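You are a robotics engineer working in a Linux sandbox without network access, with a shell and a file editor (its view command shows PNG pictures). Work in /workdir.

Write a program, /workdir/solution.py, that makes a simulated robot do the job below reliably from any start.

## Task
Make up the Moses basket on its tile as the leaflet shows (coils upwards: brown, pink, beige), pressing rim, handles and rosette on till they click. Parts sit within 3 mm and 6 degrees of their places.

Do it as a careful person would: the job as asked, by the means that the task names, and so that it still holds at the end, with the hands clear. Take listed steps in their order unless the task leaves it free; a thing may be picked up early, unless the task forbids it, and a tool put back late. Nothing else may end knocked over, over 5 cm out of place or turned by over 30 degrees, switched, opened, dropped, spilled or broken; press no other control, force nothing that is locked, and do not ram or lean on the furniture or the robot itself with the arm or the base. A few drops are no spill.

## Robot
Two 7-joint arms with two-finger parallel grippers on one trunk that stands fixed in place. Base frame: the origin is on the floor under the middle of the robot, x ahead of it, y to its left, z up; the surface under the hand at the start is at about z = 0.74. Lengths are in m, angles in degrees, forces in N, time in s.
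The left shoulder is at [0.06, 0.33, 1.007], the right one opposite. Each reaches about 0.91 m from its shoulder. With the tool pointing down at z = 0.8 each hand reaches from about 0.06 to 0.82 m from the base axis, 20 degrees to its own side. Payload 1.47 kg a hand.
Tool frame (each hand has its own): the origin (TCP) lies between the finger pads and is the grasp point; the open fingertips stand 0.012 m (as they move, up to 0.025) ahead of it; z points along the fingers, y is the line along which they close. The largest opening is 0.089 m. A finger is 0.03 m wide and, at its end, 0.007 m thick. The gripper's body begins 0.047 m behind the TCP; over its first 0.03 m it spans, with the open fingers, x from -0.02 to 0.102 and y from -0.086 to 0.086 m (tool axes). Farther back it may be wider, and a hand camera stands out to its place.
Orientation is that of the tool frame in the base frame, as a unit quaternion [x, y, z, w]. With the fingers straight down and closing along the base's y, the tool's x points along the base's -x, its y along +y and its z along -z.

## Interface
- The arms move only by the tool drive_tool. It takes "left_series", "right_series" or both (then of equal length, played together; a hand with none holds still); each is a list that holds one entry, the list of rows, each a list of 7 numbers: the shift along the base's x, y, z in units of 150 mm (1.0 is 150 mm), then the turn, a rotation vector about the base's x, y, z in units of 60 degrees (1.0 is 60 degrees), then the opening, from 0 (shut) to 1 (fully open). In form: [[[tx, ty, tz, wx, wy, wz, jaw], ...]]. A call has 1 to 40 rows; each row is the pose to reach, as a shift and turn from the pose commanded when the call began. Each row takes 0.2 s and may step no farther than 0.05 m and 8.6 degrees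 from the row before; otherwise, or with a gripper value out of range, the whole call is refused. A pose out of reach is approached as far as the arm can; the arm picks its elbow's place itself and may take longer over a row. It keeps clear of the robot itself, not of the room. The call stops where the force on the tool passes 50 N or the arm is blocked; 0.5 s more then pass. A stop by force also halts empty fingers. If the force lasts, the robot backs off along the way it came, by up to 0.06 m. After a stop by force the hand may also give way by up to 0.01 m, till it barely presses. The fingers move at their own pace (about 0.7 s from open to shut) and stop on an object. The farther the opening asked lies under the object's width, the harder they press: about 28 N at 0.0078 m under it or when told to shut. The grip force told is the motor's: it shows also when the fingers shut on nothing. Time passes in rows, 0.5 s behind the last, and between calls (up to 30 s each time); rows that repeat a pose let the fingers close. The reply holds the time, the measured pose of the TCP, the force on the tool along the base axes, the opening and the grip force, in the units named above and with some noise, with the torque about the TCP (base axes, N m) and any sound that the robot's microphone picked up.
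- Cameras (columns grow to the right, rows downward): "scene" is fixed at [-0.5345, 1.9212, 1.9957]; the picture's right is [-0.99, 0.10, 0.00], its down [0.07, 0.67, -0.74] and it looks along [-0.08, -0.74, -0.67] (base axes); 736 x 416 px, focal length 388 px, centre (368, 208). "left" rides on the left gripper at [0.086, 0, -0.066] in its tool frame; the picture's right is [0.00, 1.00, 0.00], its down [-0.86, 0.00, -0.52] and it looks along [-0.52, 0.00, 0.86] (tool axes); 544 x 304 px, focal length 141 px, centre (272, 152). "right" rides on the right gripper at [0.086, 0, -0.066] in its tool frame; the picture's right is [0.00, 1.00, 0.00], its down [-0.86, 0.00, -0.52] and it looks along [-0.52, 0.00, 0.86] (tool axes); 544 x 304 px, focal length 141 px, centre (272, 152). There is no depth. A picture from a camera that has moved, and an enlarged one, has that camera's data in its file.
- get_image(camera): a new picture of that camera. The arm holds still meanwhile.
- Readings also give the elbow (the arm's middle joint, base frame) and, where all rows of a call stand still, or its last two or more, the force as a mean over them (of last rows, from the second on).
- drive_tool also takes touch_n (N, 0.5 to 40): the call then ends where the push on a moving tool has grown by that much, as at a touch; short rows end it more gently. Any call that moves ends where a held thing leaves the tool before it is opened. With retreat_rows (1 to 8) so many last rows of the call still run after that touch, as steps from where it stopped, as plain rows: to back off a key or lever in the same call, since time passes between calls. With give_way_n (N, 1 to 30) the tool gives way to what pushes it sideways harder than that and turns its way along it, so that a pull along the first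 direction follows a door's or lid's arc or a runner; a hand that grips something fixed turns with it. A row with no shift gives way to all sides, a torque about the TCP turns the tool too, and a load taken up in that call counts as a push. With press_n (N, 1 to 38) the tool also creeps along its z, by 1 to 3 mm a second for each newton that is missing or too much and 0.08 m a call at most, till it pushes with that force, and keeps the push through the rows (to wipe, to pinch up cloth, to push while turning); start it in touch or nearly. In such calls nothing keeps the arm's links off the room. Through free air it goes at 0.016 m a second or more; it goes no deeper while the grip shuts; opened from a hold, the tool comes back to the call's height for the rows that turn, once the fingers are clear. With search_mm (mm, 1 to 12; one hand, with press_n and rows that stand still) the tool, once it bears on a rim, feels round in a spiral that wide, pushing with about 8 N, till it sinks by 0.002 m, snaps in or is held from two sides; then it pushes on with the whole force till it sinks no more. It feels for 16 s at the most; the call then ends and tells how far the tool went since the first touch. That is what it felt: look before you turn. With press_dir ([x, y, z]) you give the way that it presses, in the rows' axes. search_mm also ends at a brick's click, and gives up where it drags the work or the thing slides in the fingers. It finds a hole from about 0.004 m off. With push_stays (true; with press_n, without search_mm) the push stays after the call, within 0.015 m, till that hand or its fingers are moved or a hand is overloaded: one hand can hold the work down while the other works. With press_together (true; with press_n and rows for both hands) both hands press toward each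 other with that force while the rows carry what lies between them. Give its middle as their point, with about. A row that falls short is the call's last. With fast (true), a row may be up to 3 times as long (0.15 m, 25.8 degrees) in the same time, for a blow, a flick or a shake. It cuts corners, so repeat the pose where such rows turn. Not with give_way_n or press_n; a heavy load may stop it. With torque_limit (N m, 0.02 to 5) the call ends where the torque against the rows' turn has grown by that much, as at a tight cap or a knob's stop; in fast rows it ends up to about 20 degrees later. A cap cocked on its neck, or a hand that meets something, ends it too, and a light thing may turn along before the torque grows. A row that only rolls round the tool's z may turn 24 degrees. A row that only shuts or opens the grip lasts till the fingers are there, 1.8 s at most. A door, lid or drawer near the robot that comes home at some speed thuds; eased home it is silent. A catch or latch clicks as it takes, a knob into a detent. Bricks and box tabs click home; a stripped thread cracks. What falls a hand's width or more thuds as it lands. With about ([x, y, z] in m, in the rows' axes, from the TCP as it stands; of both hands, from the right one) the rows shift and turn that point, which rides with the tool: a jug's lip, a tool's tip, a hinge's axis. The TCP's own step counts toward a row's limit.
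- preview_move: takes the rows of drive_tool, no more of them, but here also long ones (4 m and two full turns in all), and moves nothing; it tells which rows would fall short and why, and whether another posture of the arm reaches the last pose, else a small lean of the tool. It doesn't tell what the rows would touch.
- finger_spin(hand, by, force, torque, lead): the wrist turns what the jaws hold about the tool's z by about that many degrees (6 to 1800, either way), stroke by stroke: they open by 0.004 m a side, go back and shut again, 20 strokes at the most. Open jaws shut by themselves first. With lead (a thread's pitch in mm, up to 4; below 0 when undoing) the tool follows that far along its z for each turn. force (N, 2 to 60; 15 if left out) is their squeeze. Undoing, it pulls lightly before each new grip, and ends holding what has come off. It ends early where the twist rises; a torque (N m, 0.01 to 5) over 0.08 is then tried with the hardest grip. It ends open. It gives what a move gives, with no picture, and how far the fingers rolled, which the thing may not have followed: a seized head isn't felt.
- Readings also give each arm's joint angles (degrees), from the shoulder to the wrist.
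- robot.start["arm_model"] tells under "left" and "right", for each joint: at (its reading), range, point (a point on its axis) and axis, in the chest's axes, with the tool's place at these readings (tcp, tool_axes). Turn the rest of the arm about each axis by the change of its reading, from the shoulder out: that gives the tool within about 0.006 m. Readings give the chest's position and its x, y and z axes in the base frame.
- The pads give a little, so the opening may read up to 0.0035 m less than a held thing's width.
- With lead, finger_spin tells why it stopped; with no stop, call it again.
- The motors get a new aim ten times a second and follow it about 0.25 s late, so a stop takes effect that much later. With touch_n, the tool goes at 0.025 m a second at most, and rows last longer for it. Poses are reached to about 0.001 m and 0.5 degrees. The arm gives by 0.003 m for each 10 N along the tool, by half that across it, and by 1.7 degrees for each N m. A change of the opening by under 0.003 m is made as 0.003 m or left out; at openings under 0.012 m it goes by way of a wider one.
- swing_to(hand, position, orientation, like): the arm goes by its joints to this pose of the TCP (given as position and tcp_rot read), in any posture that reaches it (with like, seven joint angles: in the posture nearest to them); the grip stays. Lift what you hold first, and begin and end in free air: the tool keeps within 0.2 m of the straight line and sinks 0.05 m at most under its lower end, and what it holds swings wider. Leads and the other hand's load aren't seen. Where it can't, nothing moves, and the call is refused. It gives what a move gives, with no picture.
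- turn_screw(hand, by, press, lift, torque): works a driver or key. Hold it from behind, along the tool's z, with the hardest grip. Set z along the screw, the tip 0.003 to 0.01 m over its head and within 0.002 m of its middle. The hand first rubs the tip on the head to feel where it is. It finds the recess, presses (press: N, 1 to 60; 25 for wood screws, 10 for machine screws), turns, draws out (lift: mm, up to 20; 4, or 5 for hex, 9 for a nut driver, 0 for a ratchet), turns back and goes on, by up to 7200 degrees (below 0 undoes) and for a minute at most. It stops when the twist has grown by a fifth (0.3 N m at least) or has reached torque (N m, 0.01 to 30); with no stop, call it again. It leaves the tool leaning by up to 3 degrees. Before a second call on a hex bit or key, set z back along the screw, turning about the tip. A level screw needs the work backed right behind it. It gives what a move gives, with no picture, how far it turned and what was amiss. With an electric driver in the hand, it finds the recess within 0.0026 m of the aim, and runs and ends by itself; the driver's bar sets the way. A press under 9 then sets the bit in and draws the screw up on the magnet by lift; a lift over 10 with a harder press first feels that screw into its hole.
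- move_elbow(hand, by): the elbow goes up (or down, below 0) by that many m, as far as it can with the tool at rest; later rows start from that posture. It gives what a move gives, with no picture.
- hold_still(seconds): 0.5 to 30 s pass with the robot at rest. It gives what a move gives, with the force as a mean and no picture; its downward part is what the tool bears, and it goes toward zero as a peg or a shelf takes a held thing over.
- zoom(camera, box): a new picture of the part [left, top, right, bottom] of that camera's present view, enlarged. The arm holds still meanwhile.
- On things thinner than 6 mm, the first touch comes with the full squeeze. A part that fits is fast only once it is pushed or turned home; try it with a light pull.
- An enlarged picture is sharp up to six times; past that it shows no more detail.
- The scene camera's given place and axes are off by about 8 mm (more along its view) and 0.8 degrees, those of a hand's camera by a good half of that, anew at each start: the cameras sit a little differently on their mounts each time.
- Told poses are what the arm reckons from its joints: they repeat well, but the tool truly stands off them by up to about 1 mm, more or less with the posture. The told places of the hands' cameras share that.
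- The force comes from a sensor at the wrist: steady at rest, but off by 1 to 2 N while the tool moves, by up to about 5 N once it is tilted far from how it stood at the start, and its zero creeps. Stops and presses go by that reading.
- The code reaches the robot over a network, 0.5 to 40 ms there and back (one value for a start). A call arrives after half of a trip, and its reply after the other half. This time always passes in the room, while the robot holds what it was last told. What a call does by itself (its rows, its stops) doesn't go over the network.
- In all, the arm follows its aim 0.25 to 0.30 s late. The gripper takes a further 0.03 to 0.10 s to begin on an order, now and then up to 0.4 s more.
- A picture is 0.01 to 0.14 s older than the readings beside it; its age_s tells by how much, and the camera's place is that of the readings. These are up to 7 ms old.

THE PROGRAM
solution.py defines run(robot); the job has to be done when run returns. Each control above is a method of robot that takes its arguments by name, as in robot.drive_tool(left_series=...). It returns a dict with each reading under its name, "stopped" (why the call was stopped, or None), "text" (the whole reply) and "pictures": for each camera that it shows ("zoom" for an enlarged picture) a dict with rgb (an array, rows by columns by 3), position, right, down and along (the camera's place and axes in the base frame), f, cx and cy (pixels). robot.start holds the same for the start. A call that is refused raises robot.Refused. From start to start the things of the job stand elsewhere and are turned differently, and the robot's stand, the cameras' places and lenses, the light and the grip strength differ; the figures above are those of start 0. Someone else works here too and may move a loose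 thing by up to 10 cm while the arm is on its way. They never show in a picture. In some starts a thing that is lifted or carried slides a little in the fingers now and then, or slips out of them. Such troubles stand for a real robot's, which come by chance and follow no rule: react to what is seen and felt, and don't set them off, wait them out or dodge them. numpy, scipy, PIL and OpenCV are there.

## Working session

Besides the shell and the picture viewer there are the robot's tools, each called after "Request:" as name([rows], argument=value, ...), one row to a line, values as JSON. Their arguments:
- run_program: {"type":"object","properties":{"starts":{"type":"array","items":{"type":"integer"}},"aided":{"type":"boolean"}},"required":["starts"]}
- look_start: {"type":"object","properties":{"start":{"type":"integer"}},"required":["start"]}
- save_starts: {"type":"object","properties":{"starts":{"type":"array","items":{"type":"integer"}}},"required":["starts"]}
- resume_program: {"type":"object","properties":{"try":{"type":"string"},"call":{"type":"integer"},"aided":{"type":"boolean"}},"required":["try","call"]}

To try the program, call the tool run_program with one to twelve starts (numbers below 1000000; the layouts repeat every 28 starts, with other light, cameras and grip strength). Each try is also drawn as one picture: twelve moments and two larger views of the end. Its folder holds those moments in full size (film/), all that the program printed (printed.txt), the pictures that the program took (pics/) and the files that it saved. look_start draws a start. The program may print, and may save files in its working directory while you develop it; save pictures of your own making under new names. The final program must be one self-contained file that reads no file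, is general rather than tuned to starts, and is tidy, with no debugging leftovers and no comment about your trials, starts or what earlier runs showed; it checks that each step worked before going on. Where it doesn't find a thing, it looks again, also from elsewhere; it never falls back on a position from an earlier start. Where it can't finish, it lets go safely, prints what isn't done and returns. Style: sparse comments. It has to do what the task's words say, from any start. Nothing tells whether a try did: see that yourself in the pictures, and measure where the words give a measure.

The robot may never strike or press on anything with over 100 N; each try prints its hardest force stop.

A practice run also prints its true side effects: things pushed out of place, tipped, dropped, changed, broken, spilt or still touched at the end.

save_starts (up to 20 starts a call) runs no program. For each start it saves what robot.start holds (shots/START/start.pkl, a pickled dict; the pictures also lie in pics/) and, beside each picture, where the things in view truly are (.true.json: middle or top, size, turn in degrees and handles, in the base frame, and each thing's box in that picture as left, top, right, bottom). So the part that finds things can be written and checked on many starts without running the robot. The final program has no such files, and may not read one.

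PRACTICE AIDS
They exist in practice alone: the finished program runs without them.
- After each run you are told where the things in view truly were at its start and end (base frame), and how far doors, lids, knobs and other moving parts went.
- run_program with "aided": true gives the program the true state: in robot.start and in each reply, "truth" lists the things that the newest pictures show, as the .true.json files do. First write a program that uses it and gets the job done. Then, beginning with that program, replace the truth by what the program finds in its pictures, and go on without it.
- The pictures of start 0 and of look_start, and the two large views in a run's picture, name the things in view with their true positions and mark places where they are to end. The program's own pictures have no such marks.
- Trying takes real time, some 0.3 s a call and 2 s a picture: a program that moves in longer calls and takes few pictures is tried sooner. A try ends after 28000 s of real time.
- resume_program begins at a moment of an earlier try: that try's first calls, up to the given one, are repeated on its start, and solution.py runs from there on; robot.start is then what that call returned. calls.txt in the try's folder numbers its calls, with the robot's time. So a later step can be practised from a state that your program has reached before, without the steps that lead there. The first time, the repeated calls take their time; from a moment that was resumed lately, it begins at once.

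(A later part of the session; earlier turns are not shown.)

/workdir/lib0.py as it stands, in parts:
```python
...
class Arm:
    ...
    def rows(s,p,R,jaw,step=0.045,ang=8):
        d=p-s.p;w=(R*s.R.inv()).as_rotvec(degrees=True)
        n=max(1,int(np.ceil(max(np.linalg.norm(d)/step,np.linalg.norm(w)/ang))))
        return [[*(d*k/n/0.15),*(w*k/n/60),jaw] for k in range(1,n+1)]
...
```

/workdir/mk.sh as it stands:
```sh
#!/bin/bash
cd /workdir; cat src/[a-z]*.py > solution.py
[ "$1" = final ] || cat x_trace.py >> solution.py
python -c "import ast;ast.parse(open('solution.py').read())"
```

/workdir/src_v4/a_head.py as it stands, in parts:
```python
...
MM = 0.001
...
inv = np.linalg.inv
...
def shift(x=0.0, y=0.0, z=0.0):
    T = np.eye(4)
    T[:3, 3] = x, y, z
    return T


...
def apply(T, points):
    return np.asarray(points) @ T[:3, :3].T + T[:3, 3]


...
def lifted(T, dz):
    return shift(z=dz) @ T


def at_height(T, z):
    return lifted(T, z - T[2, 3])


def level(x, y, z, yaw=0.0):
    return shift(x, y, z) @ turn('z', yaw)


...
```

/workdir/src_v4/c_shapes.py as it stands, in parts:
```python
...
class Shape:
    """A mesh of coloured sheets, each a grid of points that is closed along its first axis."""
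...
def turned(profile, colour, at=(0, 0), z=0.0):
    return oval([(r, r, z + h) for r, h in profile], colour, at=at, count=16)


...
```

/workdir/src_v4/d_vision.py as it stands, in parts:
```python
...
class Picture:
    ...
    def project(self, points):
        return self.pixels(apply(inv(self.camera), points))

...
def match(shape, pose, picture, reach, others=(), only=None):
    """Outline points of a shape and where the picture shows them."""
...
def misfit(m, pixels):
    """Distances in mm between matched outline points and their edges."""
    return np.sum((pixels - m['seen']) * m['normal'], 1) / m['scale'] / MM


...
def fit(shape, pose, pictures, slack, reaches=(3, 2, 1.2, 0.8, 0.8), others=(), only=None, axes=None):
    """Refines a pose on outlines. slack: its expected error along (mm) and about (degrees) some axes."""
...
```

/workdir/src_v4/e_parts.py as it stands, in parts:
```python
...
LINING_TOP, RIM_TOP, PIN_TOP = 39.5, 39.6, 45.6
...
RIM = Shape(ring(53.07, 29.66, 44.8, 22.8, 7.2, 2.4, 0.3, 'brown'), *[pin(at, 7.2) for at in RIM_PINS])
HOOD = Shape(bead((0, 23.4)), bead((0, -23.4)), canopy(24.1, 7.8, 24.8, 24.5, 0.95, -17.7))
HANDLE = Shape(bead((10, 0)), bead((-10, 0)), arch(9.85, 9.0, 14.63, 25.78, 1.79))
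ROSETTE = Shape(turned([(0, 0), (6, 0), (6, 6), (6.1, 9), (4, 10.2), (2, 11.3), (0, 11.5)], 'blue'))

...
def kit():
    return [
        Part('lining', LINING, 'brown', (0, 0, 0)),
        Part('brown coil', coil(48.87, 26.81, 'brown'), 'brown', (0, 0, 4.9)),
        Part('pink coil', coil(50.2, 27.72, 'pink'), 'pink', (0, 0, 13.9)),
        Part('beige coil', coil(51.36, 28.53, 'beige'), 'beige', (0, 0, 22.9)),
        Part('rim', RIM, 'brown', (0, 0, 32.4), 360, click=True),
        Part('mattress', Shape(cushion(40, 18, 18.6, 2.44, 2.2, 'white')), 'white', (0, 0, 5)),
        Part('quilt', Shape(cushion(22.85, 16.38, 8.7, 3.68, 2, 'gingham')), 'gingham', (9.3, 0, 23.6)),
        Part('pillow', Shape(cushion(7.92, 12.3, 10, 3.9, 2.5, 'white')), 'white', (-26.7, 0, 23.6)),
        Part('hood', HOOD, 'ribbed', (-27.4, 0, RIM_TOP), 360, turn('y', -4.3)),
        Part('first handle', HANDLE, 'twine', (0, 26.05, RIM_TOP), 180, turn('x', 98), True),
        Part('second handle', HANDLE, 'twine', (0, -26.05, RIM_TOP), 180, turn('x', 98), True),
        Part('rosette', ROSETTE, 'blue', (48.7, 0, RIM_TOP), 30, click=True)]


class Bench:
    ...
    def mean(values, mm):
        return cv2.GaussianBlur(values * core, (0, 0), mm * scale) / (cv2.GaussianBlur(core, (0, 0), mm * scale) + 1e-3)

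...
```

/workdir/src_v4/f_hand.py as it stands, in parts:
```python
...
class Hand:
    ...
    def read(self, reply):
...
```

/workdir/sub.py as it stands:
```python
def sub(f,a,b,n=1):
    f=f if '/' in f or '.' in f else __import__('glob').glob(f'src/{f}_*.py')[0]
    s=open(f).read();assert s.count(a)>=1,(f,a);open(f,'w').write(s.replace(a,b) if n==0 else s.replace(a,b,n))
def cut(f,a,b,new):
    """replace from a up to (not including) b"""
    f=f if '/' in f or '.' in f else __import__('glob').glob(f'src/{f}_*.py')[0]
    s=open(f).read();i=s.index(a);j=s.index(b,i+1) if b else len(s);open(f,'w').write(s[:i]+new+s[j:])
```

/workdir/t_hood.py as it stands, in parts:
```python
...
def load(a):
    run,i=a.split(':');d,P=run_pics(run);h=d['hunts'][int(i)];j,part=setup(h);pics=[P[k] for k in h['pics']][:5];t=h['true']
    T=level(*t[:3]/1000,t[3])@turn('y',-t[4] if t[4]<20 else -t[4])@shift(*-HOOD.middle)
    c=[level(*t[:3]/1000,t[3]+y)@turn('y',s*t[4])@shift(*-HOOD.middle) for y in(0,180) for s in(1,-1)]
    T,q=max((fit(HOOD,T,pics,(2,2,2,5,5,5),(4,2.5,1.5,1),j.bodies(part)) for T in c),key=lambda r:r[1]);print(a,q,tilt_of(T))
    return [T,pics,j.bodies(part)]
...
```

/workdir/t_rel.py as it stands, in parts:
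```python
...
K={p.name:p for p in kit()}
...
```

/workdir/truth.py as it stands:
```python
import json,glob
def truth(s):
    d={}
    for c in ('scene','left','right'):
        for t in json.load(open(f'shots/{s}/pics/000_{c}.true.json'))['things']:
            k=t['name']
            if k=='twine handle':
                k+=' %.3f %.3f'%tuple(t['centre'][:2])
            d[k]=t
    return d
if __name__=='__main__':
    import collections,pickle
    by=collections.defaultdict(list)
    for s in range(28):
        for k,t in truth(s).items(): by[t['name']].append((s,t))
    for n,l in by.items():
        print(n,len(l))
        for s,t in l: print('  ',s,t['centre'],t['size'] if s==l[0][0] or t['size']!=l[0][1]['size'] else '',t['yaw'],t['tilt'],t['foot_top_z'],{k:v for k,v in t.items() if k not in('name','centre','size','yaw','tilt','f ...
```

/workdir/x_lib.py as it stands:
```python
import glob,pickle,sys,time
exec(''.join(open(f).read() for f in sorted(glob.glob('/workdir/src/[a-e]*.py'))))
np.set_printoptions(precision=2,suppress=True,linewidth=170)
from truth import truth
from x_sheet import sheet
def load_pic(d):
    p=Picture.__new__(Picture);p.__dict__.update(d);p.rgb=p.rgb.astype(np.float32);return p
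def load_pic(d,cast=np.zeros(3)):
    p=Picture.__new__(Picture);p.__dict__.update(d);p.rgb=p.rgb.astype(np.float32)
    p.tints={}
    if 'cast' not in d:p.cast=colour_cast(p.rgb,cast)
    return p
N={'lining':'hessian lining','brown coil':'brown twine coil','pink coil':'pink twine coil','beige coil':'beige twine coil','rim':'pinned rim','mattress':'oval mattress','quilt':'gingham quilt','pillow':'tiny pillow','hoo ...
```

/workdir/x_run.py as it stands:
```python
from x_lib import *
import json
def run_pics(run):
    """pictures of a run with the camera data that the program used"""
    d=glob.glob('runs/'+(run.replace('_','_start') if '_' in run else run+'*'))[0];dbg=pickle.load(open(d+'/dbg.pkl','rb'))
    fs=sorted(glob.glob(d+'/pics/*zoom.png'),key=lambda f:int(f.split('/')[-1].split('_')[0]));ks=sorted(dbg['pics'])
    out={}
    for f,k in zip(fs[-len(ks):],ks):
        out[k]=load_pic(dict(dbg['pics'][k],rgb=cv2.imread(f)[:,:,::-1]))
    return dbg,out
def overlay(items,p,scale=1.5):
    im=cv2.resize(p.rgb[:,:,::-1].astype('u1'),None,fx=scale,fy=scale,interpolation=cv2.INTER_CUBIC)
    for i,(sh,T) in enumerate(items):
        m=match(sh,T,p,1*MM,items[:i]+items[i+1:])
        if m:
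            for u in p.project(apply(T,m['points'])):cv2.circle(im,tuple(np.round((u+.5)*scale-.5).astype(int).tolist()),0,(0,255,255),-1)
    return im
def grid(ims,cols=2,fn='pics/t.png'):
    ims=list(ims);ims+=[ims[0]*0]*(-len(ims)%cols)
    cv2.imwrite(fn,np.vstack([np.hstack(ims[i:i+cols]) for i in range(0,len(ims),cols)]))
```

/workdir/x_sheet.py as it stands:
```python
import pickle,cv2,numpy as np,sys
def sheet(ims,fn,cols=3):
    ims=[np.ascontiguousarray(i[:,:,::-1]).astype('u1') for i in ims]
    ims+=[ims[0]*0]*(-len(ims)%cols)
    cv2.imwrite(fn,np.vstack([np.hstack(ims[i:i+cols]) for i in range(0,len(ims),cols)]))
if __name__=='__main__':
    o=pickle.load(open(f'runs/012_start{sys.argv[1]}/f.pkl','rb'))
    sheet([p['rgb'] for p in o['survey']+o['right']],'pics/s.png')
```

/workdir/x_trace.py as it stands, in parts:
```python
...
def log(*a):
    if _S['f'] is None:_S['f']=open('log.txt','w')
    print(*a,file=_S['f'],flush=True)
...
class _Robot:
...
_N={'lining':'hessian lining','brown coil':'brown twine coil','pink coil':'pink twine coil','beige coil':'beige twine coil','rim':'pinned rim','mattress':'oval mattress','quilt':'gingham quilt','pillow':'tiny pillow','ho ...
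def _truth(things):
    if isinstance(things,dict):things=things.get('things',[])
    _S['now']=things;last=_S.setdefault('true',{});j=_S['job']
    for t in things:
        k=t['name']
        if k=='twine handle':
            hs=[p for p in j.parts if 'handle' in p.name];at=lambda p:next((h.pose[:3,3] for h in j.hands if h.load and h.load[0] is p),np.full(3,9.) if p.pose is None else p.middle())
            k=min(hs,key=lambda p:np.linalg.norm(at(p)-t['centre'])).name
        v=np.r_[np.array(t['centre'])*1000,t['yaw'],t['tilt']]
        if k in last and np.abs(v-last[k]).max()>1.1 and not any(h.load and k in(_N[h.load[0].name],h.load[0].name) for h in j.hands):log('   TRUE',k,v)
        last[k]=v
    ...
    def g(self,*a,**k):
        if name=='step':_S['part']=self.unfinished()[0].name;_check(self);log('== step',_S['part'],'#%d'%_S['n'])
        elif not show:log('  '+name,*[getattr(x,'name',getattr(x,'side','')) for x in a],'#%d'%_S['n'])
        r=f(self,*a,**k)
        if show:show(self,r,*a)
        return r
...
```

View /workdir/pics/d_ros.png

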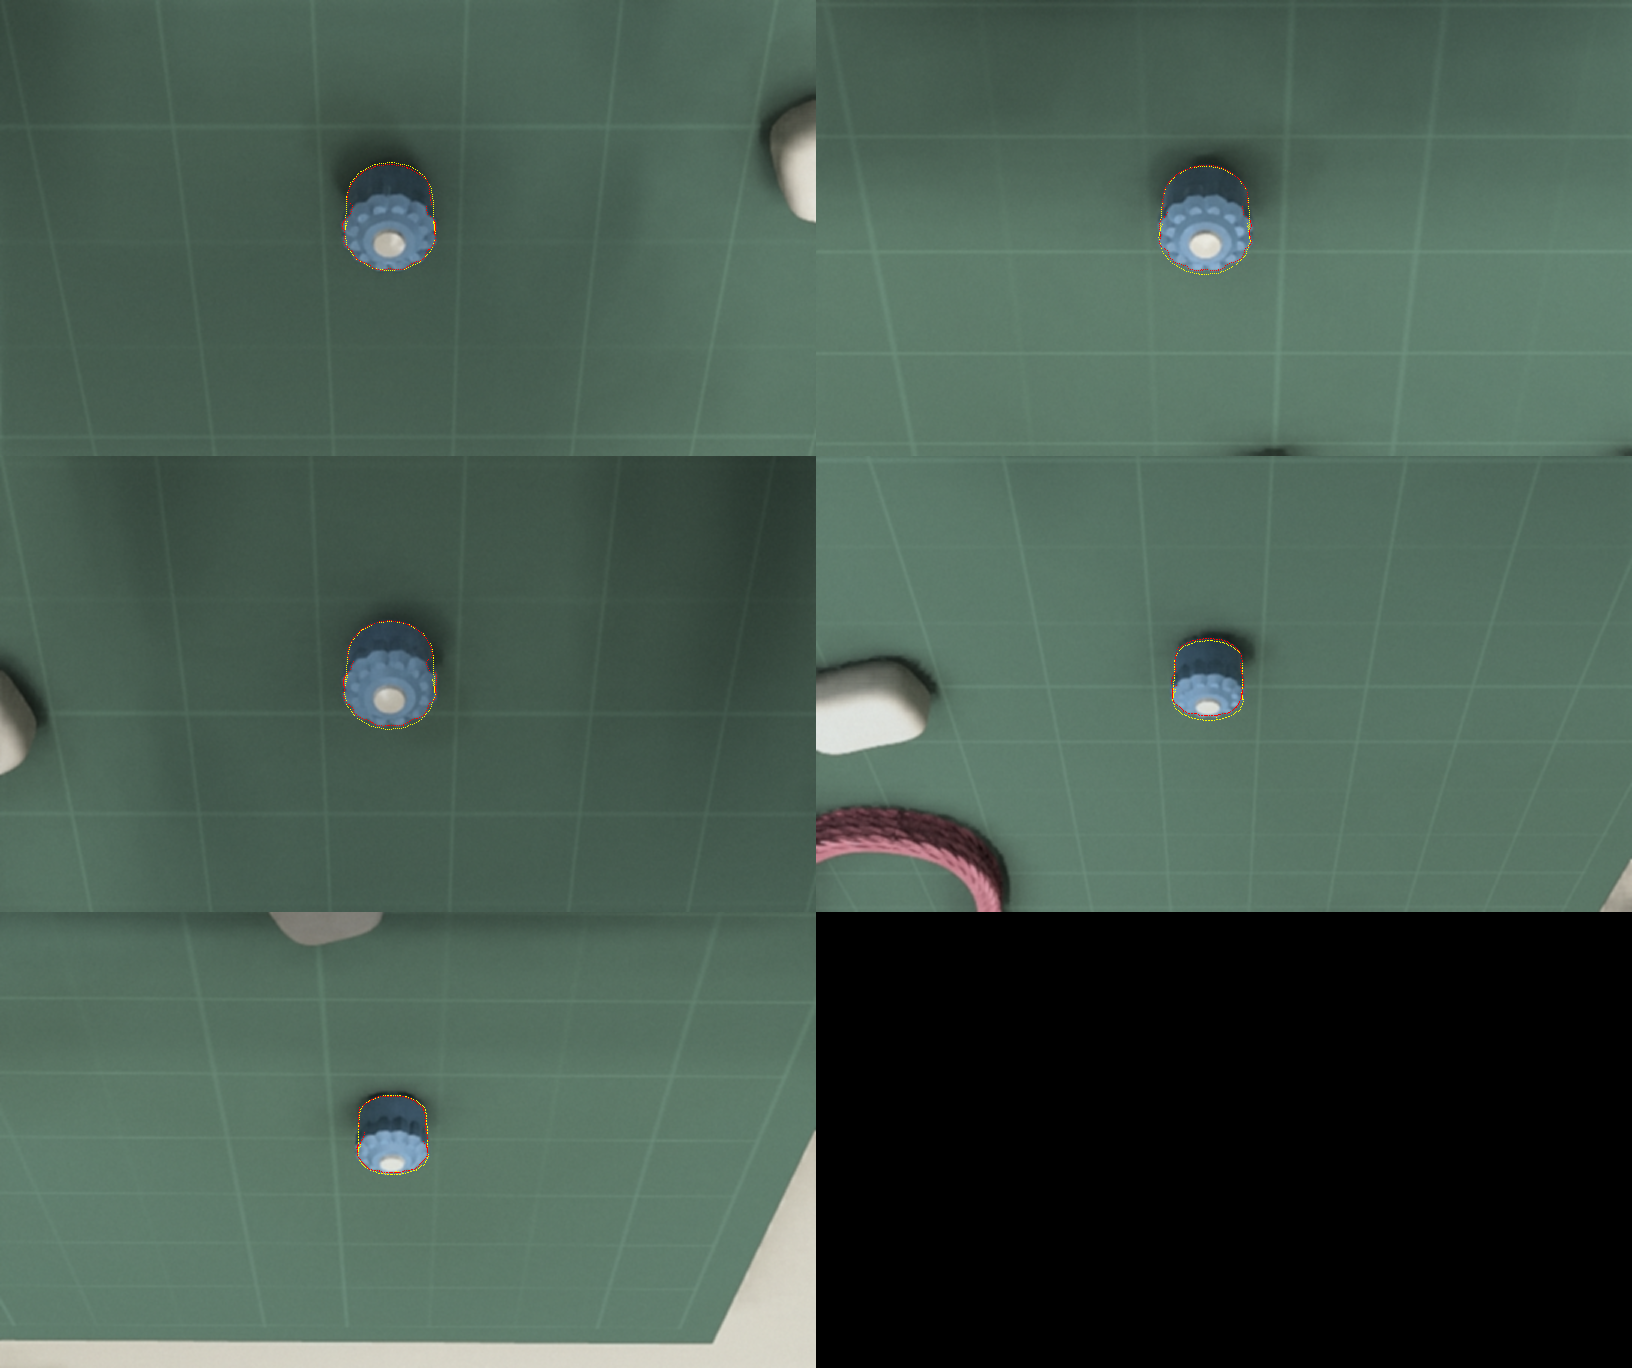

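```bash
cd /workdir && cat > t_ros.py <<'E'
from x_lib import *
import sys
part=sys.argv[1];tn={'rosette':'ribbon rosette','hood':'gingham hood'}.get(part,'twine handle');sh={'rosette':ROSETTE,'hood':HOOD}.get(part,HANDLE)
al=[]
for f in sorted(sum((glob.glob('runs/%s_start*/dbg.pkl'%b) for b in sys.argv[2:]),[])):
    d=pickle.load(open(f,'rb'));F=d['fits'];rows=[];g=None
    for k in sorted(F):
        r=F[k]
        if not r['name'] or part not in r['name']:continue
        if r['who']=='gauge':g=r
        if r['who']=='sight_pins' and g and g['pics']==r['pics']:
            P=d['pics'][r['pics'][0]];t=P['truth'];t=t['things'] if isinstance(t,dict) else t
            mid=apply(g['T'],sh.middle);c=[np.array(x['centre']) for x in t if x['name']==tn];rim=[x for x in t if x['name']=='pinned rim']
            if not c or not rim:continue
            c=min(c,key=lambda c:np.linalg.norm(c-mid));R=r['T'][:3,:3]
            e=R.T@(mid-c)*1000;er=R.T@(apply(r['T'],RIM.middle)-rim[0]['centre'])*1000
            ray=R.T@(mid-P['camera'][:3,3]);rows.append([*e,*er,e[0]-e[2]*ray[0]/ray[2]])
    if rows:
        A=np.array(rows);m=A.mean(0);al.append(m);print(f.split('/')[1],len(A),'held est-true',m[:3].round(1),'rim est-true',m[3:6].round(1),'x at true z %.1f'%m[6],'first',A[0,:3].round(1))
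print(np.mean(al,0).round(2),np.std(al,0).round(2))
E
python t_ros.py rosette 031; python t_ros.py handle 031 | tail -1;  python t_ros.py hood 031 | tail -1
```

```text
031_start0 2 held est-true [-1.2  0.6  1. ] rim est-true [-1.2 -0.2  0.4] x at true z -2.2 first [-0.4  0.8  1.5]
031_start11 2 held est-true [-2.7 -0.4  0.5] rim est-true [-2.4 -0.4  0.4] x at true z -3.3 first [-2.3 -0.5  0.4]
031_start12 23 held est-true [-1.3  0.7 -1. ] rim est-true [0.3 1.1 0.2] x at true z -0.3 first [0.  0.5 0.8]
031_start14 28 held est-true [-1.9  1.6 -0.1] rim est-true [-0.6  1.1  0.5] x at true z -1.8 first [-1.2  2.2  0.5]
031_start15 1 held est-true [0.3 0.3 1.1] rim est-true [ 0.2 -1.1  0.6] x at true z -0.8 first [0.3 0.3 1.1]
031_start16 2 held est-true [-3.1  0.9  0. ] rim est-true [-1.6  0.6  0.6] x at true z -3.1 first [-2.7  1.2  0.3]
031_start17 1 held est-true [-2.3  0.6 -0.8] rim est-true [-1.1  0.6 -0.3] x at true z -1.6 first [-2.3  0.6 -0.8]
031_start18 9 held est-true [-0.2 -0.7 -0.6] rim est-true [ 0.9 -0.5  0.2] x at true z 0.5 first [ 0.9 -0.6 -0.1]
031_start2 2 held est-true [-2.  -0.3  0.4] rim est-true [-1.4 -0.9 -0.1] x at true z -2.4 first [-1.5 -0.4  0.6]
031_start4 23 held est-true [-1.2  0.5 -0.4] rim est-true [0.7 1.4 0.3] x at true z -0.7 first [0.2 0.4 0.9]
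031_start5 2 held est-true [-1.9 -0.9  0.6] rim est-true [-1.7 -0.5  0.2] x at true z -2.5 first [-1.7 -1.1  0.6]
031_start9 1 held est-true [0.1 0.3 1.9] rim est-true [-0.3  0.6  0.6] x at true z -1.7 first [0.1 0.3 1.9]
[-1.44  0.28  0.21 -0.69  0.16  0.29 -1.65] [1.04 0.7  0.83 1.   0.8  0.26 1.08]
[ 0.03  0.32 -0.01 -0.21  0.33  0.29  0.06] [0.93 0.59 0.58 1.1  0.67 0.27 1.03]
[-0.18  0.19  0.5  -0.4   0.13  0.29 -0.71] [0.91 0.49 0.51 0.84 0.5  0.27 0.96]
```

```bash
cd /workdir && cat > t_ros2.py <<'E'
from x_run import *
import sys
out=[]
for s in sys.argv[1:]:
    d,P=run_pics(s);F=d['fits'];k=max(F);ps=[P[n] for n in F[k]['pics']]
    po=d['poses'];K={p.name:p for p in kit()};row=[]
    for name in('rosette','first handle','second handle','rim'):
        others=[(K[n].shape,T) for n,T in po.items() if n!=name]
        T,q=fit(K[name].shape,po[name],ps,(3,3,3,.1,.1,2),(3,2,1.2,.8,.8),others)
        row+=[*((inv(po[name])@T)[:3,3]*1000),q]
    out.append(row);print(s,np.round(row,1))
print(np.mean(out,0).round(2))
E
python t_ros2.py 031_0 031_2 031_4 031_5 031_9 031_11 031_15 031_16
```

```text
031_0 [ 0.5 -1.1  2.1  0.9  0.7  0.2  0.7  0.9 -0.6  0.2  0.5  0.8  0.1  0.3  0.1  0.9]
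031_2 [-0.1  0.1  1.8  0.8 -0.7  0.4  0.3  0.9 -0.7  0.1  0.4  0.8 -0.6  0.2 -0.4  0.9]
031_4 [ 0.2 -0.8  1.8  0.8  0.1  0.2  0.5  0.8 -0.8  0.3  0.   0.8 -0.2  0.3 -0.6  0.9]
031_5 [ 0.7 -0.   2.2  0.8  0.6  0.3  0.8  0.8  0.2  0.5  0.8  0.8  0.3  0.4  0.2  0.9]
031_9 [ 0.4 -0.1  1.5  0.9 -0.  -0.   0.5  0.9  0.2 -0.1  0.8  0.8  0.1 -0.1 -0.8  0.9]
031_11 [ 0.4 -0.4  2.1  0.8  0.3  0.3  0.5  0.9 -0.5  0.3  0.4  0.8 -0.1  0.3 -0.1  0.9]
031_15 [-0.2 -1.3  2.1  0.9  0.6  1.   0.4  0.9 -1.7  0.9  0.3  0.8 -0.6  1.  -0.   0.8]
031_16 [ 0.6  0.5  1.6  0.9 -0.1  0.6  0.3  0.9  0.2  0.4  0.2  0.8  0.2  0.6 -0.5  0.9]
[ 0.32 -0.38  1.89  0.85  0.19  0.37  0.51  0.87 -0.47  0.33  0.43  0.82 -0.1   0.39 -0.25  0.89]
```

```bash
cd /workdir && cat > t_ros3.py <<'E'
from x_run import *
import sys
from scipy.optimize import least_squares
K={p.name:p for p in kit()};sets=[]
for s in sys.argv[1:]:
    d,P=run_pics(s);F=d['fits'];ps=[P[n] for n in F[max(F)]['pics']];po=d['poses']
    others=[(K[n].shape,T) for n,T in po.items() if n!='rosette']
    sets.append([lifted(po['rosette'],.45*MM),ps,others])
    two=[r for r in F.values() if r['name']=='rosette' and r['who']=='trace' and len(r['pics'])==2]
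    if two:sets.append([at_height(level(*two[-1]['T'][:3,3]),d['bench'][0][2,3]),[P[n] for n in two[-1]['pics']],[]])
def shape(v):return Shape(turned([(0,0),(v[0],0),(v[1],v[2]),(v[1],v[3]-2),(v[4],v[3]-1),(v[5],v[3]),(v[6],v[7]),(2,v[8]-.3),(0,v[8])],'blue'))
v0=v=np.array([4.8,5.9,1.4,10.2,6.1,5.9,4,11.1,11.7])
for it in range(4):
    sh=shape(v);ms=[]
    for S in sets:
        S[0],q=fit(sh,S[0],S[1],(2,2,.01,.01,.01,1),(2,1.2,.8),S[2])
        ms+=[(i,m) for i,S2 in[(len(ms),S)] for p in S[1] for m in[match(sh,S[0],p,.8*MM,S[2])] if m and not m.update(S=S)]
    def res(x):
        pts=shape(x[:9]).points;r=[]
        for _,m in ms:
            i=next(j for j,S in enumerate(sets) if S is m['S']);p=pts[m['ends'][:,0]]*(1-m['share'])+pts[m['ends'][:,1]]*m['share']
            r.append(misfit(m,m['picture'].project(apply(shift(*x[9+2*i:11+2*i]*MM)@m['S'][0],p)))*np.sqrt(m['weight']))
        return np.r_[np.concatenate(r),(x[:9]-v0)*.7]
    o=least_squares(res,np.r_[v,np.zeros(2*len(sets))],loss='cauchy',f_scale=.3,max_nfev=4,diff_step=None);v=o.x[:9]
    for i,S in enumerate(sets):S[0]=shift(*o.x[9+2*i:11+2*i]*MM)@S[0]
    print(v.round(2),np.median(np.abs(o.fun)).round(3),flush=True)
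ims=[]
for S in sets[:4]:
    for p in S[1]:
        im=overlay([(shape(v),S[0])],p,4);u=np.clip(p.project(apply(S[0],ROSETTE.middle))*4,200,np.array(im.shape[1::-1])-200).astype(int);ims.append(im[u[1]-170:u[1]+170,u[0]-150:u[0]+150])
grid(ims,5)
E
time python t_ros3.py 031_0 031_2 031_4 031_5 031_9 031_11 031_15 031_16
```

```text
[ 4.7   6.15  1.71  9.7   6.52  6.38  4.   11.1  11.7 ] 0.146
[ 4.69  6.14  1.71  9.54  6.54  6.47  4.   11.1  11.7 ] 0.143
[ 4.71  6.13  1.69  9.51  6.53  6.49  4.   11.1  11.7 ] 0.142
[ 4.7   6.13  1.68  9.52  6.53  6.48  4.   11.1  11.7 ] 0.141
real	0m20.248s
user	0m21.143s
sys	0m0.547s
```

View /workdir/pics/t.png

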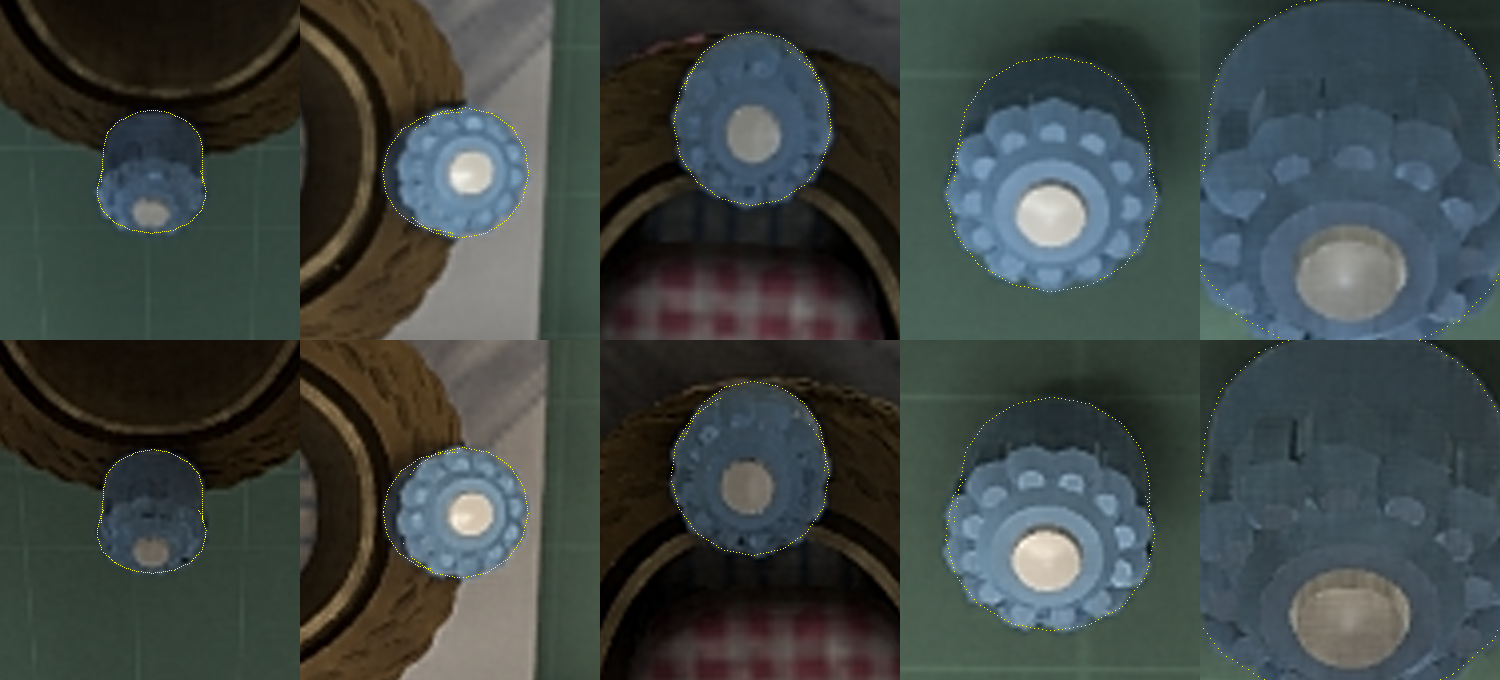

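```bash
cd /workdir && python - <<'E'
from sub import *
sub('c' if False else 'e',"ROSETTE = Shape(turned([(0, 0), (6, 0), (6, 6), (6.1, 9), (4, 10.2), (2, 11.3), (0, 11.5)], 'blue'))",
"ROSETTE = Shape(turned([(0, 0), (4.7, 0), (6.1, 1.7), (6.1, 7.5), (6.5, 8.5), (6.5, 9.5), (4, 11), (0, 11.5)], 'blue'))")
sub('e',"(48.7, 0, RIM_TOP)","(49.1, 0, RIM_TOP)")
sub('e',"(-26.7, 0, 23.6)","(-27.0, 0, 23.6)")
E
./mk.sh; for s in 9 14 18; do echo "== $s"; grep -E "== step|TROUBLE|HUNT|plan |push|TRUE twine|TRUE (first|second)|reach " runs/031_start$s/log.txt | awk '/step first handle/{f=1} /step rosette/{f=0} f' | cut -c1-150 | awk '!/== step/' | head -44; done
```

```text
== 9
   plan first handle (517.3 -253.2 755.0 y39.0 t98.0) ('right', 'pitch', 0.0, 'width 28.2', True)
  NOTE reach 0.0 left 1.3
   TRUE second handle [ 434. -111.  820. -123.   66.]
   TRUE second handle [457. -54. 743. 146.  97.]
   TRUE second handle [400.  30. 794. 179.  54.]
   TRUE second handle [457. -54. 743. 146.  97.]
   TRUE second handle [ 576. -130.  833.   90.    1.]
   TRUE second handle [457. -54. 743. 146.  97.]
   plan second handle (450.2 -64.9 746.0 y148.0 t98.0) ('right', 'pitch', 12, 'width 28.2', False)
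   plan second handle (449.5 -65.6 746.0 y145.5 t98.0) ('right', 'pitch', 12, 'width 28.2', False)
  NOTE reach 0.0 left 1.2
  NOTE TROUBLE the fingers did not shut on the second handle
   plan second handle (449.8 -65.6 746.1 y145.3 t98.0) ('right', 'pitch', -12, 'width 28.2', False)
   plan second handle (451.2 -65.5 746.0 y147.6 t98.0) ('right', 'pitch', -12, 'width 28.2', False)
  NOTE reach -0.1 left 1.2
   TRUE second handle [459. -54. 743. 150.  97.]
  NOTE TROUBLE the fingers did not shut on the second handle
   plan second handle (451.0 -65.3 746.0 y147.2 t98.0) None
  push second handle #515
   TRUE second handle [462. -62. 743. 163.  97.]
  NOTE TROUBLE the second handle lay where it could not be gripped
  HUNT second handle (458.3 -75.7 746.9 y-16.9 t98.2) [462.34 -62.68 744.95] true [462. -62. 743. 163.  97.]
   plan second handle (458.3 -75.7 746.9 y-16.9 t98.2) None
  push second handle #542
   TRUE second handle [459. -81. 744. 163. 100.]
   TRUE second handle [459. -81. 743. 163.  97.]
  NOTE TROUBLE the second handle lay where it could not be gripped
  HUNT second handle (455.6 -94.9 745.9 y-17.0 t97.7) [459.62 -81.83 744.04] true [459. -81. 743. 163.  97.]
   plan second handle (455.6 -94.9 745.9 y-17.0 t97.7) None
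  push second handle #570
   TRUE second handle [459. -97. 743. 180.  97.]
  NOTE TROUBLE the second handle lay where it could not be gripped
  HUNT second handle (459.3 -111.6 746.0 y-0.3 t98.3) [459.34 -97.94 744.  ] true [459. -97. 743. 180.  97.]
   plan second handle (459.3 -111.6 746.0 y-0.3 t98.3) None
  push second handle #597
   TRUE second handle [455. -77. 743. 136.  97.]
  NOTE TROUBLE the second handle lay where it could not be gripped
  HUNT second handle (446.2 -87.6 746.3 y-43.7 t98.5) [455.62 -77.76 744.29] true [455. -77. 743. 136.  97.]
   plan second handle (446.2 -87.6 746.3 y-43.7 t98.5) ('left', 'pitch', 0.0, 'width 28.2', True)
  NOTE reach 0.1 left 1.3
   TRUE first handle [ 525. -132.  832.   91.    0.]
   TRUE first handle [ 576. -130.  813.   91.    0.]
== 14
   plan first handle (524.8 -350.4 754.8 y109.0 t98.0) ('right', 'pitch', 12, 'width 28.2', False)
  NOTE reach 0.2 left 1.1
   plan first handle (528.2 -253.2 754.8 y60.0 t98.0) ('right', 'pitch', 0.0, 'width 28.2', True)
  NOTE reach 0.0 left 1.3
   TRUE first handle [576. -25. 813.  91.   0.]
  NOTE TROUBLE the first handle is not on its seat
  HUNT first handle False False true [576. -25. 813.  91.   0.]
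   TRUE first handle [468. 197. 748. -67. 121.]
   TRUE first handle [576. -25. 813.  91.   0.]
   TRUE first handle [468. 197. 748. -67. 121.]
   TRUE first handle [576. -25. 813.  91.   0.]
   TRUE first handle [468. 197. 748. -67. 121.]
   TRUE first handle [576. -25. 813.  91.   0.]
   TRUE first handle [468. 197. 748. -67. 121.]
   TRUE first handle [576. -25. 813.  91.   0.]
   TRUE first handle [468. 197. 748. -67. 121.]
   TRUE first handle [576. -25. 813.  91.   0.]
   TRUE first handle [468. 197. 748. -67. 121.]
   TRUE first handle [576. -25. 813.  91.   0.]
   TRUE first handle [468. 197. 748. -67. 121.]
   TRUE first handle [576. -25. 813.  91.   0.]
   TRUE first handle [468. 197. 748. -67. 121.]
   TRUE first handle [576. -25. 813.  91.   0.]
   TRUE first handle [468. 197. 748. -67. 121.]
   TRUE first handle [576. -25. 813.  91.   0.]
   TRUE first handle [468. 197. 748. -67. 121.]
   TRUE first handle [576. -25. 813.  91.   0.]
   TRUE first handle [468. 197. 748. -67. 121.]
   TRUE first handle [576. -25. 813.  91.   0.]
   TRUE first handle [468. 197. 748. -67. 121.]
   TRUE first handle [576. -25. 813.  91.   0.]
   TRUE first handle [468. 197. 748. -67. 121.]
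   TRUE first handle [576. -25. 813.  91.   0.]
   TRUE first handle [468. 197. 748. -67. 121.]
   TRUE first handle [576. -25. 813.  91.   0.]
   TRUE first handle [468. 197. 748. -67. 121.]
   TRUE first handle [576. -25. 813.  91.   0.]
   TRUE first handle [468. 197. 748. -67. 121.]
   TRUE first handle [576. -25. 813.  91.   0.]
   TRUE first handle [468. 197. 748. -67. 121.]
   TRUE first handle [576. -25. 813.  91.   0.]
   TRUE first handle [468. 197. 748. -67. 121.]
   TRUE first handle [576. -25. 813.  91.   0.]
   TRUE first handle [468. 197. 748. -67. 121.]
== 18
   plan first handle (527.0 179.6 754.5 y-143.0 t98.0) ('left', 'pitch', 0, 'width 28.2', False)
   plan first handle (526.3 181.0 754.5 y-143.1 t98.0) ('left', 'pitch', 0.0, 'width 28.2', True)
  NOTE reach -0.1 left 1.3
  NOTE TROUBLE the first handle slipped out
  HUNT first handle (471.1 107.2 749.3 y155.5 t103.0) [467.05  94.37 746.21] true [468.  95. 747. -25. 103.]
   plan first handle (471.1 107.2 749.3 y155.5 t103.0) None
  push first handle #439
   TRUE first handle [464. 106. 747. -38. 104.]
  NOTE TROUBLE the first handle lay where it could not be gripped
  HUNT first handle (470.2 116.6 749.3 y-37.5 t104.0) [463.37 105.11 745.96] true [464. 106. 747. -38. 104.]
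   plan first handle (470.2 116.6 749.3 y-37.5 t104.0) None
  push first handle #467
   TRUE first handle [470.  93. 747. -47. 103.]
  NOTE TROUBLE the first handle lay where it could not be gripped
  HUNT first handle (477.2 102.5 748.7 y-45.2 t103.1) [468.83  92.   745.58] true [470.  93. 747. -47. 103.]
   plan first handle (477.2 102.5 748.7 y-45.2 t103.1) None
  push first handle #499
   TRUE first handle [470.  77. 747. -46. 103.]
  NOTE TROUBLE the first handle lay where it could not be gripped
  HUNT first handle (477.4 86.5 748.9 y-45.5 t103.1) [468.92  76.05 745.77] true [470.  77. 747. -46. 103.]
   plan first handle (477.4 86.5 748.9 y-45.5 t103.1) None
  push first handle #531
   TRUE first handle [470.  46. 747. -45. 103.]
  NOTE TROUBLE the first handle lay where it could not be gripped
  HUNT first handle (477.1 55.8 749.2 y-44.5 t103.3) [468.9   45.19 746.02] true [470.  46. 747. -45. 103.]
   plan first handle (477.1 55.8 749.2 y-44.5 t103.3) None
  push first handle #563
   TRUE first handle [467.  73. 747. -58. 105.]
  NOTE TROUBLE the first handle lay where it could not be gripped
  HUNT first handle False False true [467.  73. 747. -58. 105.]
   TRUE second handle [467.  73. 747. -58. 105.]
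   TRUE first handle [ 367. -125.  743.  -53.   97.]
  HUNT first handle (377.1 -117.5 746.4 y-53.4 t97.9) [ 366.14 -125.7   744.45] true [ 367. -125.  743.  -53.   97.]
   plan first handle (377.1 -117.5 746.4 y-53.4 t97.9) ('right', 'pitch', 0.0, 'width 28.2', True)
  NOTE reach 0.2 left 1.3
   TRUE second handle [400.  28. 793. 180.  55.]
   TRUE second handle [467.  73. 747. -58. 105.]
   TRUE second handle [575.  70. 831.  90.   0.]
   TRUE second handle [467.  73. 747. -58. 105.]
   plan second handle (477.9 79.2 754.2 y-58.4 t117.5) ('left', 'pitch', -12, 'width 28.2', False)
   plan second handle (476.2 80.8 751.4 y-56.9 t105.0) ('left', 'pitch', 0, 'width 8.2', False)
  NOTE reach 0.2 left 1.2
   TRUE second handle [521. -60. 752. -63.  97.]
  HUNT second handle (533.0 -54.9 755.6 y-63.1 t98.5) [520.82 -61.04 753.55] true [521. -60. 752. -63.  97.]
```

```bash
cd /workdir && sed -i 's/^def _truth(things):/def _truth(things):\n    if isinstance(things,dict):things=things.get("things",[])\n    _seen=_S.setdefault("seen",[])/' x_trace.py && python - <<'E'
s=open('x_trace.py').read()
s=s.replace("if k in last and np.abs(v-last[k]).max()>1.1 and not any(","if k in last and not any(np.abs(v-o).max()<=1.1 for o in _seen[-6:]+[last[k]]) and not any(").replace("for h in j.hands):log('   TRUE',k,v)","for h in j.hands):log('   TRUE',k,v);_seen+=[v,last[k]]")
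open('x_trace.py','w').write(s)
E
grep -E "== step|TROUBLE|HUNT|plan |push|NOTE|held off" runs/031_start14/log.txt | awk '/step first handle/{f=1} /step rosette/{f=0} f' | cut -c1-150 | uniq | head -60
```

```text
== step first handle #383
   plan first handle (524.8 -350.4 754.8 y109.0 t98.0) ('right', 'pitch', 12, 'width 28.2', False)
  NOTE reach 0.2 left 1.1
   held off by [-0.98 -0.02 -0.92] [ 0.64 -0.05  0.73]
== step first handle #396
   held off by [-1.31 -0.   -0.46] [0.85 0.31 0.91]
   plan first handle (528.2 -253.2 754.8 y60.0 t98.0) ('right', 'pitch', 0.0, 'width 28.2', True)
  NOTE reach 0.0 left 1.3
   held off by [ 0.85 -0.13 -1.42] [0.05 0.23 0.17]
   held off by [ 0.85 -0.09 -1.24] [-0.01 -0.05  0.3 ]
   held off by [ 0.76 -0.    0.35] [ 0.06  0.49 -0.14]
  NOTE short 4.0 of 4.7 off [0.19 0.31] | true [-1.   1.9  6.6] y1 t0
   held off by [ 0.85 -0.12  0.76] [ 0.11  0.97 -0.36]
  NOTE short 3.5 of 4.7 off [-0.18 -0.24] | true [-1.   0.9  6.6] y1 t1
   held off by [ 1.62 -0.45  0.89] [ 0.16  1.24 -0.74]
  NOTE short 3.4 of 4.7 off [-0.74 -0.35] | true [-2.   0.9  6.6] y0 t1
   held off by [ 2.83 -0.59 -0.37] [ 0.2   0.99 -0.95]
  NOTE short 4.7 of 4.7 off [0.52 0.47] | true [-2.   0.9  6.6] y0 t1
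   held off by [ 3.32 -0.5  -0.39] [ 0.18  1.29 -0.82]
  NOTE short 2.7 of 4.7 off [-0.12  1.33] | true [-5.5  2.9  4.6] y1 t1
   held off by [ 4.46 -0.27 -0.42] [ 0.09  1.46 -0.31]
  NOTE short 3.3 of 4.7 off [ 0.02 -0.28] | true [-5.9  0.8  5.6] y2 t1
   held off by [ 5.66 -0.1  -0.46] [0.03 1.63 0.08]
   held off by [ 5.69 -0.02 -0.66] [-0.02  1.5   0.29]
  NOTE short -1.1 of 4.7 off [ 0.21 -0.05] | true [-6.9  0.7  0.6] y3 t2
  NOTE seated first handle [-0.21 -0.46 -0.  ] [ 0.   -0.    0.65] 0.4625 0.5555555555555556 | true [-6.5 -0.2  0.6] y2 t0
  NOTE TROUBLE the first handle is not on its seat
== step first handle #505
  HUNT first handle False False true [576. -25. 813.  91.   0.]
  HUNT first handle (479.5 202.3 755.3 y-66.3 t121.5) [469.13 196.71 748.14] true [576. -25. 813.  91.   0.]
   plan first handle (479.5 202.3 755.3 y-66.3 t121.5) ('left', 'pitch', 0.0, 'width 28.2', True)
  NOTE reach -0.3 left 1.9
   held off by [-0.87 -1.08 -1.19] [-0.7  -0.96  0.04]
   held off by [-0.61 -1.31 -1.33] [-0.66 -1.09 -0.76]
   held off by [-0.14 -0.02  0.5 ] [0.04 1.53 0.06]
  NOTE short 0.4 of 4.7 off [-0.17 -0.1 ] | true [ -2.9  22.9 -50.4] y-34 t98
  NOTE seated first handle [-0.28 -0.07  0.  ] [-0.   -0.    0.17] 0.806060606060606 0.7950310559006211 | true [ -2.9  22.9 -50.4] y-34 t98
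== step second handle #622
  HUNT second handle (588.8 -21.2 765.1 y-125.2 t99.2) [599.92 -29.07 762.85] true [599. -29. 762.  55.  98.]
   plan second handle (588.8 -21.2 765.1 y-125.2 t99.2) None
  push second handle #679
  NOTE TROUBLE the second handle lay where it could not be gripped
== step second handle #685
  HUNT second handle (593.7 -9.4 764.5 y-134.6 t100.0) [603.32 -18.94 762.1 ] true [602. -19. 762.  46.  98.]
   plan second handle (593.7 -9.4 764.5 y-134.6 t100.0) None
  push second handle #702
  NOTE TROUBLE the second handle lay where it could not be gripped
== step second handle #708
  HUNT second handle (593.2 -23.3 765.1 y-140.4 t99.2) [601.91 -33.8  762.88] true [601. -34. 762.  40.  98.]
   plan second handle (593.2 -23.3 765.1 y-140.4 t99.2) None
  push second handle #728
  NOTE TROUBLE the second handle lay where it could not be gripped
== step second handle #734
  HUNT second handle (589.7 -38.4 765.0 y-135.5 t98.8) [599.22 -48.15 762.92] true [599. -48. 762.  45.  97.]
   plan second handle (589.7 -38.4 765.0 y-135.5 t98.8) None
  push second handle #755
  NOTE TROUBLE the second handle lay where it could not be gripped
== step second handle #761
  HUNT second handle (584.7 -70.3 765.3 y-109.5 t99.6) [597.48 -74.83 762.99] true [597. -75. 762.  71.  98.]
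   plan second handle (584.7 -70.3 765.3 y-109.5 t99.6) ('right', 'pitch', 0, 'width 28.2', False)
```

```bash
cd /workdir && awk '/== step first handle #396/{f=1} /== step first handle #505/{f=0} f' runs/031_start14/log.txt | awk '/fit_on/{g=1} g' | grep -E "fit[0-9]+|NOTE|touch_n|TRUE" | cut -c1-165 | head -64
```

```text
   fit218 gauge (578.0 -30.9 811.9 y-88.8 t0.6) d [ 0.33  0.05 -0.31] [ 0.01 -0.5   0.07] q 0.71
   fit219 gauge (577.9 -31.0 811.7 y-88.8 t0.2) d [ 0.09 -0.02 -0.13] [-0.03  0.35  0.01] q 0.73
   fit220 gauge (578.0 -31.2 811.9 y-88.8 t0.6) d [ 0.24 -0.01 -0.  ] [0. 0. 0.] q 0.68
   fit221 follow (551.9 -30.7 791.8 y-88.7 t0.0) d [0.37 0.26 0.  ] [-0.   0.   0.3] q 0.69
   fit222 sight_pins (552.0 -30.4 791.8 y-88.7 t0.0) d [-0.32  0.13 -0.  ] [-0.   -0.    0.01] q 1.00
     #438 690.2s drive l 11 {'touch_n': 2.0} [578.1 -29.2 839.7] F [-0.7  0.   0.5] op 3.5/25.8 STOP stopped in row 7 (left hand): the force on the tool changed by a
  NOTE short 4.0 of 4.7 off [0.19 0.31] | true [-1.   1.9  6.6] y1 t0
   fit223 gauge (579.4 -30.8 811.6 y-88.1 t0.6) d [ 0.37  0.15 -0.41] [ 0.05 -0.47  0.22] q 0.56
   fit224 gauge (579.6 -31.1 811.4 y-87.0 t1.1) d [ 0.28  0.15 -0.2 ] [ 0.14 -0.53  1.16] q 0.56
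   fit225 gauge (579.6 -31.0 811.6 y-88.0 t0.6) d [ 0.18  0.15 -0.  ] [0.   0.   0.11] q 0.58
   fit226 follow (552.0 -30.8 791.8 y-88.7 t0.0) d [ 0.41 -0.05  0.  ] [-0.  0. -0.] q 0.67
   fit227 sight_pins (552.2 -30.4 791.8 y-88.7 t0.0) d [-0.38  0.17 -0.  ] [-0.   -0.    0.02] q 1.00
     #445 696.8s drive l 11 {'touch_n': 2.0} [577.5 -28.8 839.6] F [-0.1  0.   0.5] op 3.5/26.0 STOP stopped in row 5 (left hand): the force on the tool changed by a
  NOTE short 3.5 of 4.7 off [-0.18 -0.24] | true [-1.   0.9  6.6] y1 t1
   fit228 gauge (578.9 -30.2 811.3 y-88.4 t0.5) d [ 0.17  0.12 -0.13] [ 0.05 -0.28  0.2 ] q 0.46
   fit229 gauge (579.1 -30.2 810.5 y-87.3 t0.3) d [-0.    0.16 -0.88] [0.2  0.62 1.15] q 0.59
   fit230 gauge (579.1 -31.0 811.3 y-88.2 t0.5) d [ 0.78  0.23 -0.02] [0.   0.   0.18] q 0.69
   fit231 follow (552.0 -30.9 791.8 y-88.8 t0.0) d [ 0.47 -0.19  0.  ] [-0.    0.   -0.16] q 0.72
   fit232 sight_pins (552.1 -30.7 791.8 y-88.8 t0.0) d [-0.25  0.13  0.  ] [-0.   -0.    0.02] q 1.00
     #452 703.7s drive l 11 {'touch_n': 2.0} [577.4 -27.9 839.7] F [-0.3 -0.1  0.7] op 3.5/25.4 STOP stopped in row 6 (left hand): the force on the tool changed by a
  NOTE short 3.4 of 4.7 off [-0.74 -0.35] | true [-2.   0.9  6.6] y0 t1
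   fit233 gauge (579.1 -31.0 811.7 y-88.6 t0.5) d [ 1.08  0.11 -0.03] [0.04 0.26 0.16] q 0.62
   fit234 gauge (579.1 -30.5 811.6 y-88.4 t2.8) d [-0.48  0.06 -0.12] [0.13 2.33 0.17] q 0.57
   fit235 gauge (579.1 -31.0 811.7 y-88.5 t0.5) d [-0.02  0.04  0.  ] [0.   0.   0.04] q 0.62
   fit236 follow (552.1 -30.9 791.8 y-88.7 t0.0) d [ 0.27 -0.03  0.  ] [-0.    0.    0.14] q 0.68
   fit237 sight_pins (552.2 -30.6 791.8 y-88.6 t0.0) d [-0.36  0.17 -0.  ] [ 0.   -0.    0.02] q 1.00
     #459 710.7s drive l 11 {'touch_n': 2.0} [577.8 -27.6 839.7] F [-0.5 -0.1  0.7] op 3.5/25.5 STOP stopped in row 5 (left hand): the force on the tool changed by a
  NOTE short 4.7 of 4.7 off [0.52 0.47] | true [-2.   0.9  6.6] y0 t1
   fit238 gauge (578.1 -30.7 811.5 y-88.7 t0.5) d [ 0.67 -0.12  0.01] [-0.02 -0.3  -0.13] q 0.61
   fit239 gauge (578.0 -30.7 811.5 y-89.1 t0.7) d [ 0.04 -0.1   0.01] [-0.09 -0.2  -0.44] q 0.63
   fit240 gauge (578.0 -30.7 811.5 y-88.7 t0.5) d [ 0.07 -0.04 -0.  ] [-0.   -0.   -0.03] q 0.56
   fit241 follow (552.1 -30.6 791.8 y-88.7 t0.0) d [ 0.07 -0.2   0.  ] [-0.    0.   -0.04] q 0.69
   fit242 sight_pins (552.2 -30.4 791.8 y-88.7 t0.0) d [-0.25  0.17  0.  ] [-0.   -0.    0.02] q 1.00
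   TRUE tiny pillow [550.  -6. 788.  92.   0.]
   TRUE gingham hood [550.   7. 815. -91.   4.]
     #466 717.9s drive l 11 {'touch_n': 2.0} [579.  -26.3 837.7] F [-0.1 -0.2 -0.1] op 3.5/25.7 STOP stopped in row 7 (left hand): the force on the tool changed by a
  NOTE short 2.7 of 4.7 off [-0.12  1.33] | true [-5.5  2.9  4.6] y1 t1
   fit243 gauge (578.1 -31.8 811.6 y-89.2 t0.3) d [ 1.24 -0.3  -0.02] [-0.1  -0.17 -0.51] q 0.53
   fit244 gauge (577.9 -31.5 811.5 y-89.8 t1.5) d [-0.26 -0.12 -0.14] [-0.13  1.61 -0.63] q 0.53
   fit245 gauge (578.0 -31.8 811.6 y-89.2 t0.3) d [ 0.06 -0.06 -0.  ] [-0.   -0.   -0.06] q 0.58
   fit246 follow (551.6 -31.1 791.9 y-90.0 t0.0) d [ 0.73 -0.65  0.  ] [-0.    0.   -1.36] q 0.71
   fit247 sight_pins (551.7 -30.9 791.9 y-90.0 t0.0) d [-0.28  0.09  0.  ] [-0.   -0.    0.01] q 1.00
     #473 725.0s drive l 11 {'touch_n': 2.0} [577.1 -26.4 838.3] F [-0.3  0.4  0. ] op 3.5/25.8 STOP stopped in row 6 (left hand): the force on the tool changed by a
  NOTE short 3.3 of 4.7 off [ 0.02 -0.28] | true [-5.9  0.8  5.6] y2 t1
   fit248 gauge (578.2 -32.1 812.2 y-90.3 t0.4) d [ 1.3  -0.22 -0.02] [-0.07 -0.17 -0.39] q 0.44
   fit249 gauge (578.1 -32.5 812.3 y-90.7 t0.6) d [ 0.31 -0.07  0.09] [-0.02 -0.83 -0.31] q 0.53
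   fit250 gauge (578.1 -32.2 812.2 y-90.4 t0.4) d [ 0.06 -0.09 -0.  ] [-0.   -0.   -0.08] q 0.50
   fit251 follow (551.5 -31.2 791.9 y-90.4 t0.0) d [ 0.37 -0.13  0.  ] [-0.   -0.   -0.37] q 0.67
   fit252 sight_pins (551.7 -30.9 791.9 y-90.4 t0.0) d [-0.35  0.2   0.  ] [-0.   -0.    0.02] q 1.00
     #480 733.0s drive l 11 {'touch_n': 2.0} [577.3 -25.8 833.8] F [-0.3 -0.2  0.1] op 3.5/25.4  
   fit253 gauge (578.5 -31.3 798.8 y-89.3 t0.5) d [-0.04 -0.11  0.2 ] [-0.05  0.13 -0.21] q 0.36
   fit254 gauge (577.9 -31.4 797.4 y-92.6 t1.9) d [ 0.14 -0.61 -1.4 ] [-0.29  1.56 -3.36] q 0.56
   fit255 gauge (578.5 -31.3 798.8 y-89.3 t0.5) d [ 0.07 -0.04 -0.  ] [-0.    0.   -0.05] q 0.42
  NOTE short -1.1 of 4.7 off [ 0.21 -0.05] | true [-6.9  0.7  0.6] y3 t2
   TRUE gingham hood [555.   7. 816. -91.   6.]
   TRUE hessian lining [552. -31. 780. -92.   5.]
   TRUE brown twine coil [551. -31. 770.  88.   5.]
   TRUE pink twine coil [552. -31. 779.  88.   5.]
   TRUE beige twine coil [552. -31. 788.  88.   5.]
   TRUE oval mattress [552. -30. 775. -90.   5.]
   TRUE tiny pillow [553.  -6. 789.  92.   5.]
   TRUE gingham quilt [553. -40. 789. -91.   5.]
   TRUE hessian lining [552. -31. 781. -92.   7.]
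   TRUE brown twine coil [551. -30. 771.  89.   7.]
```

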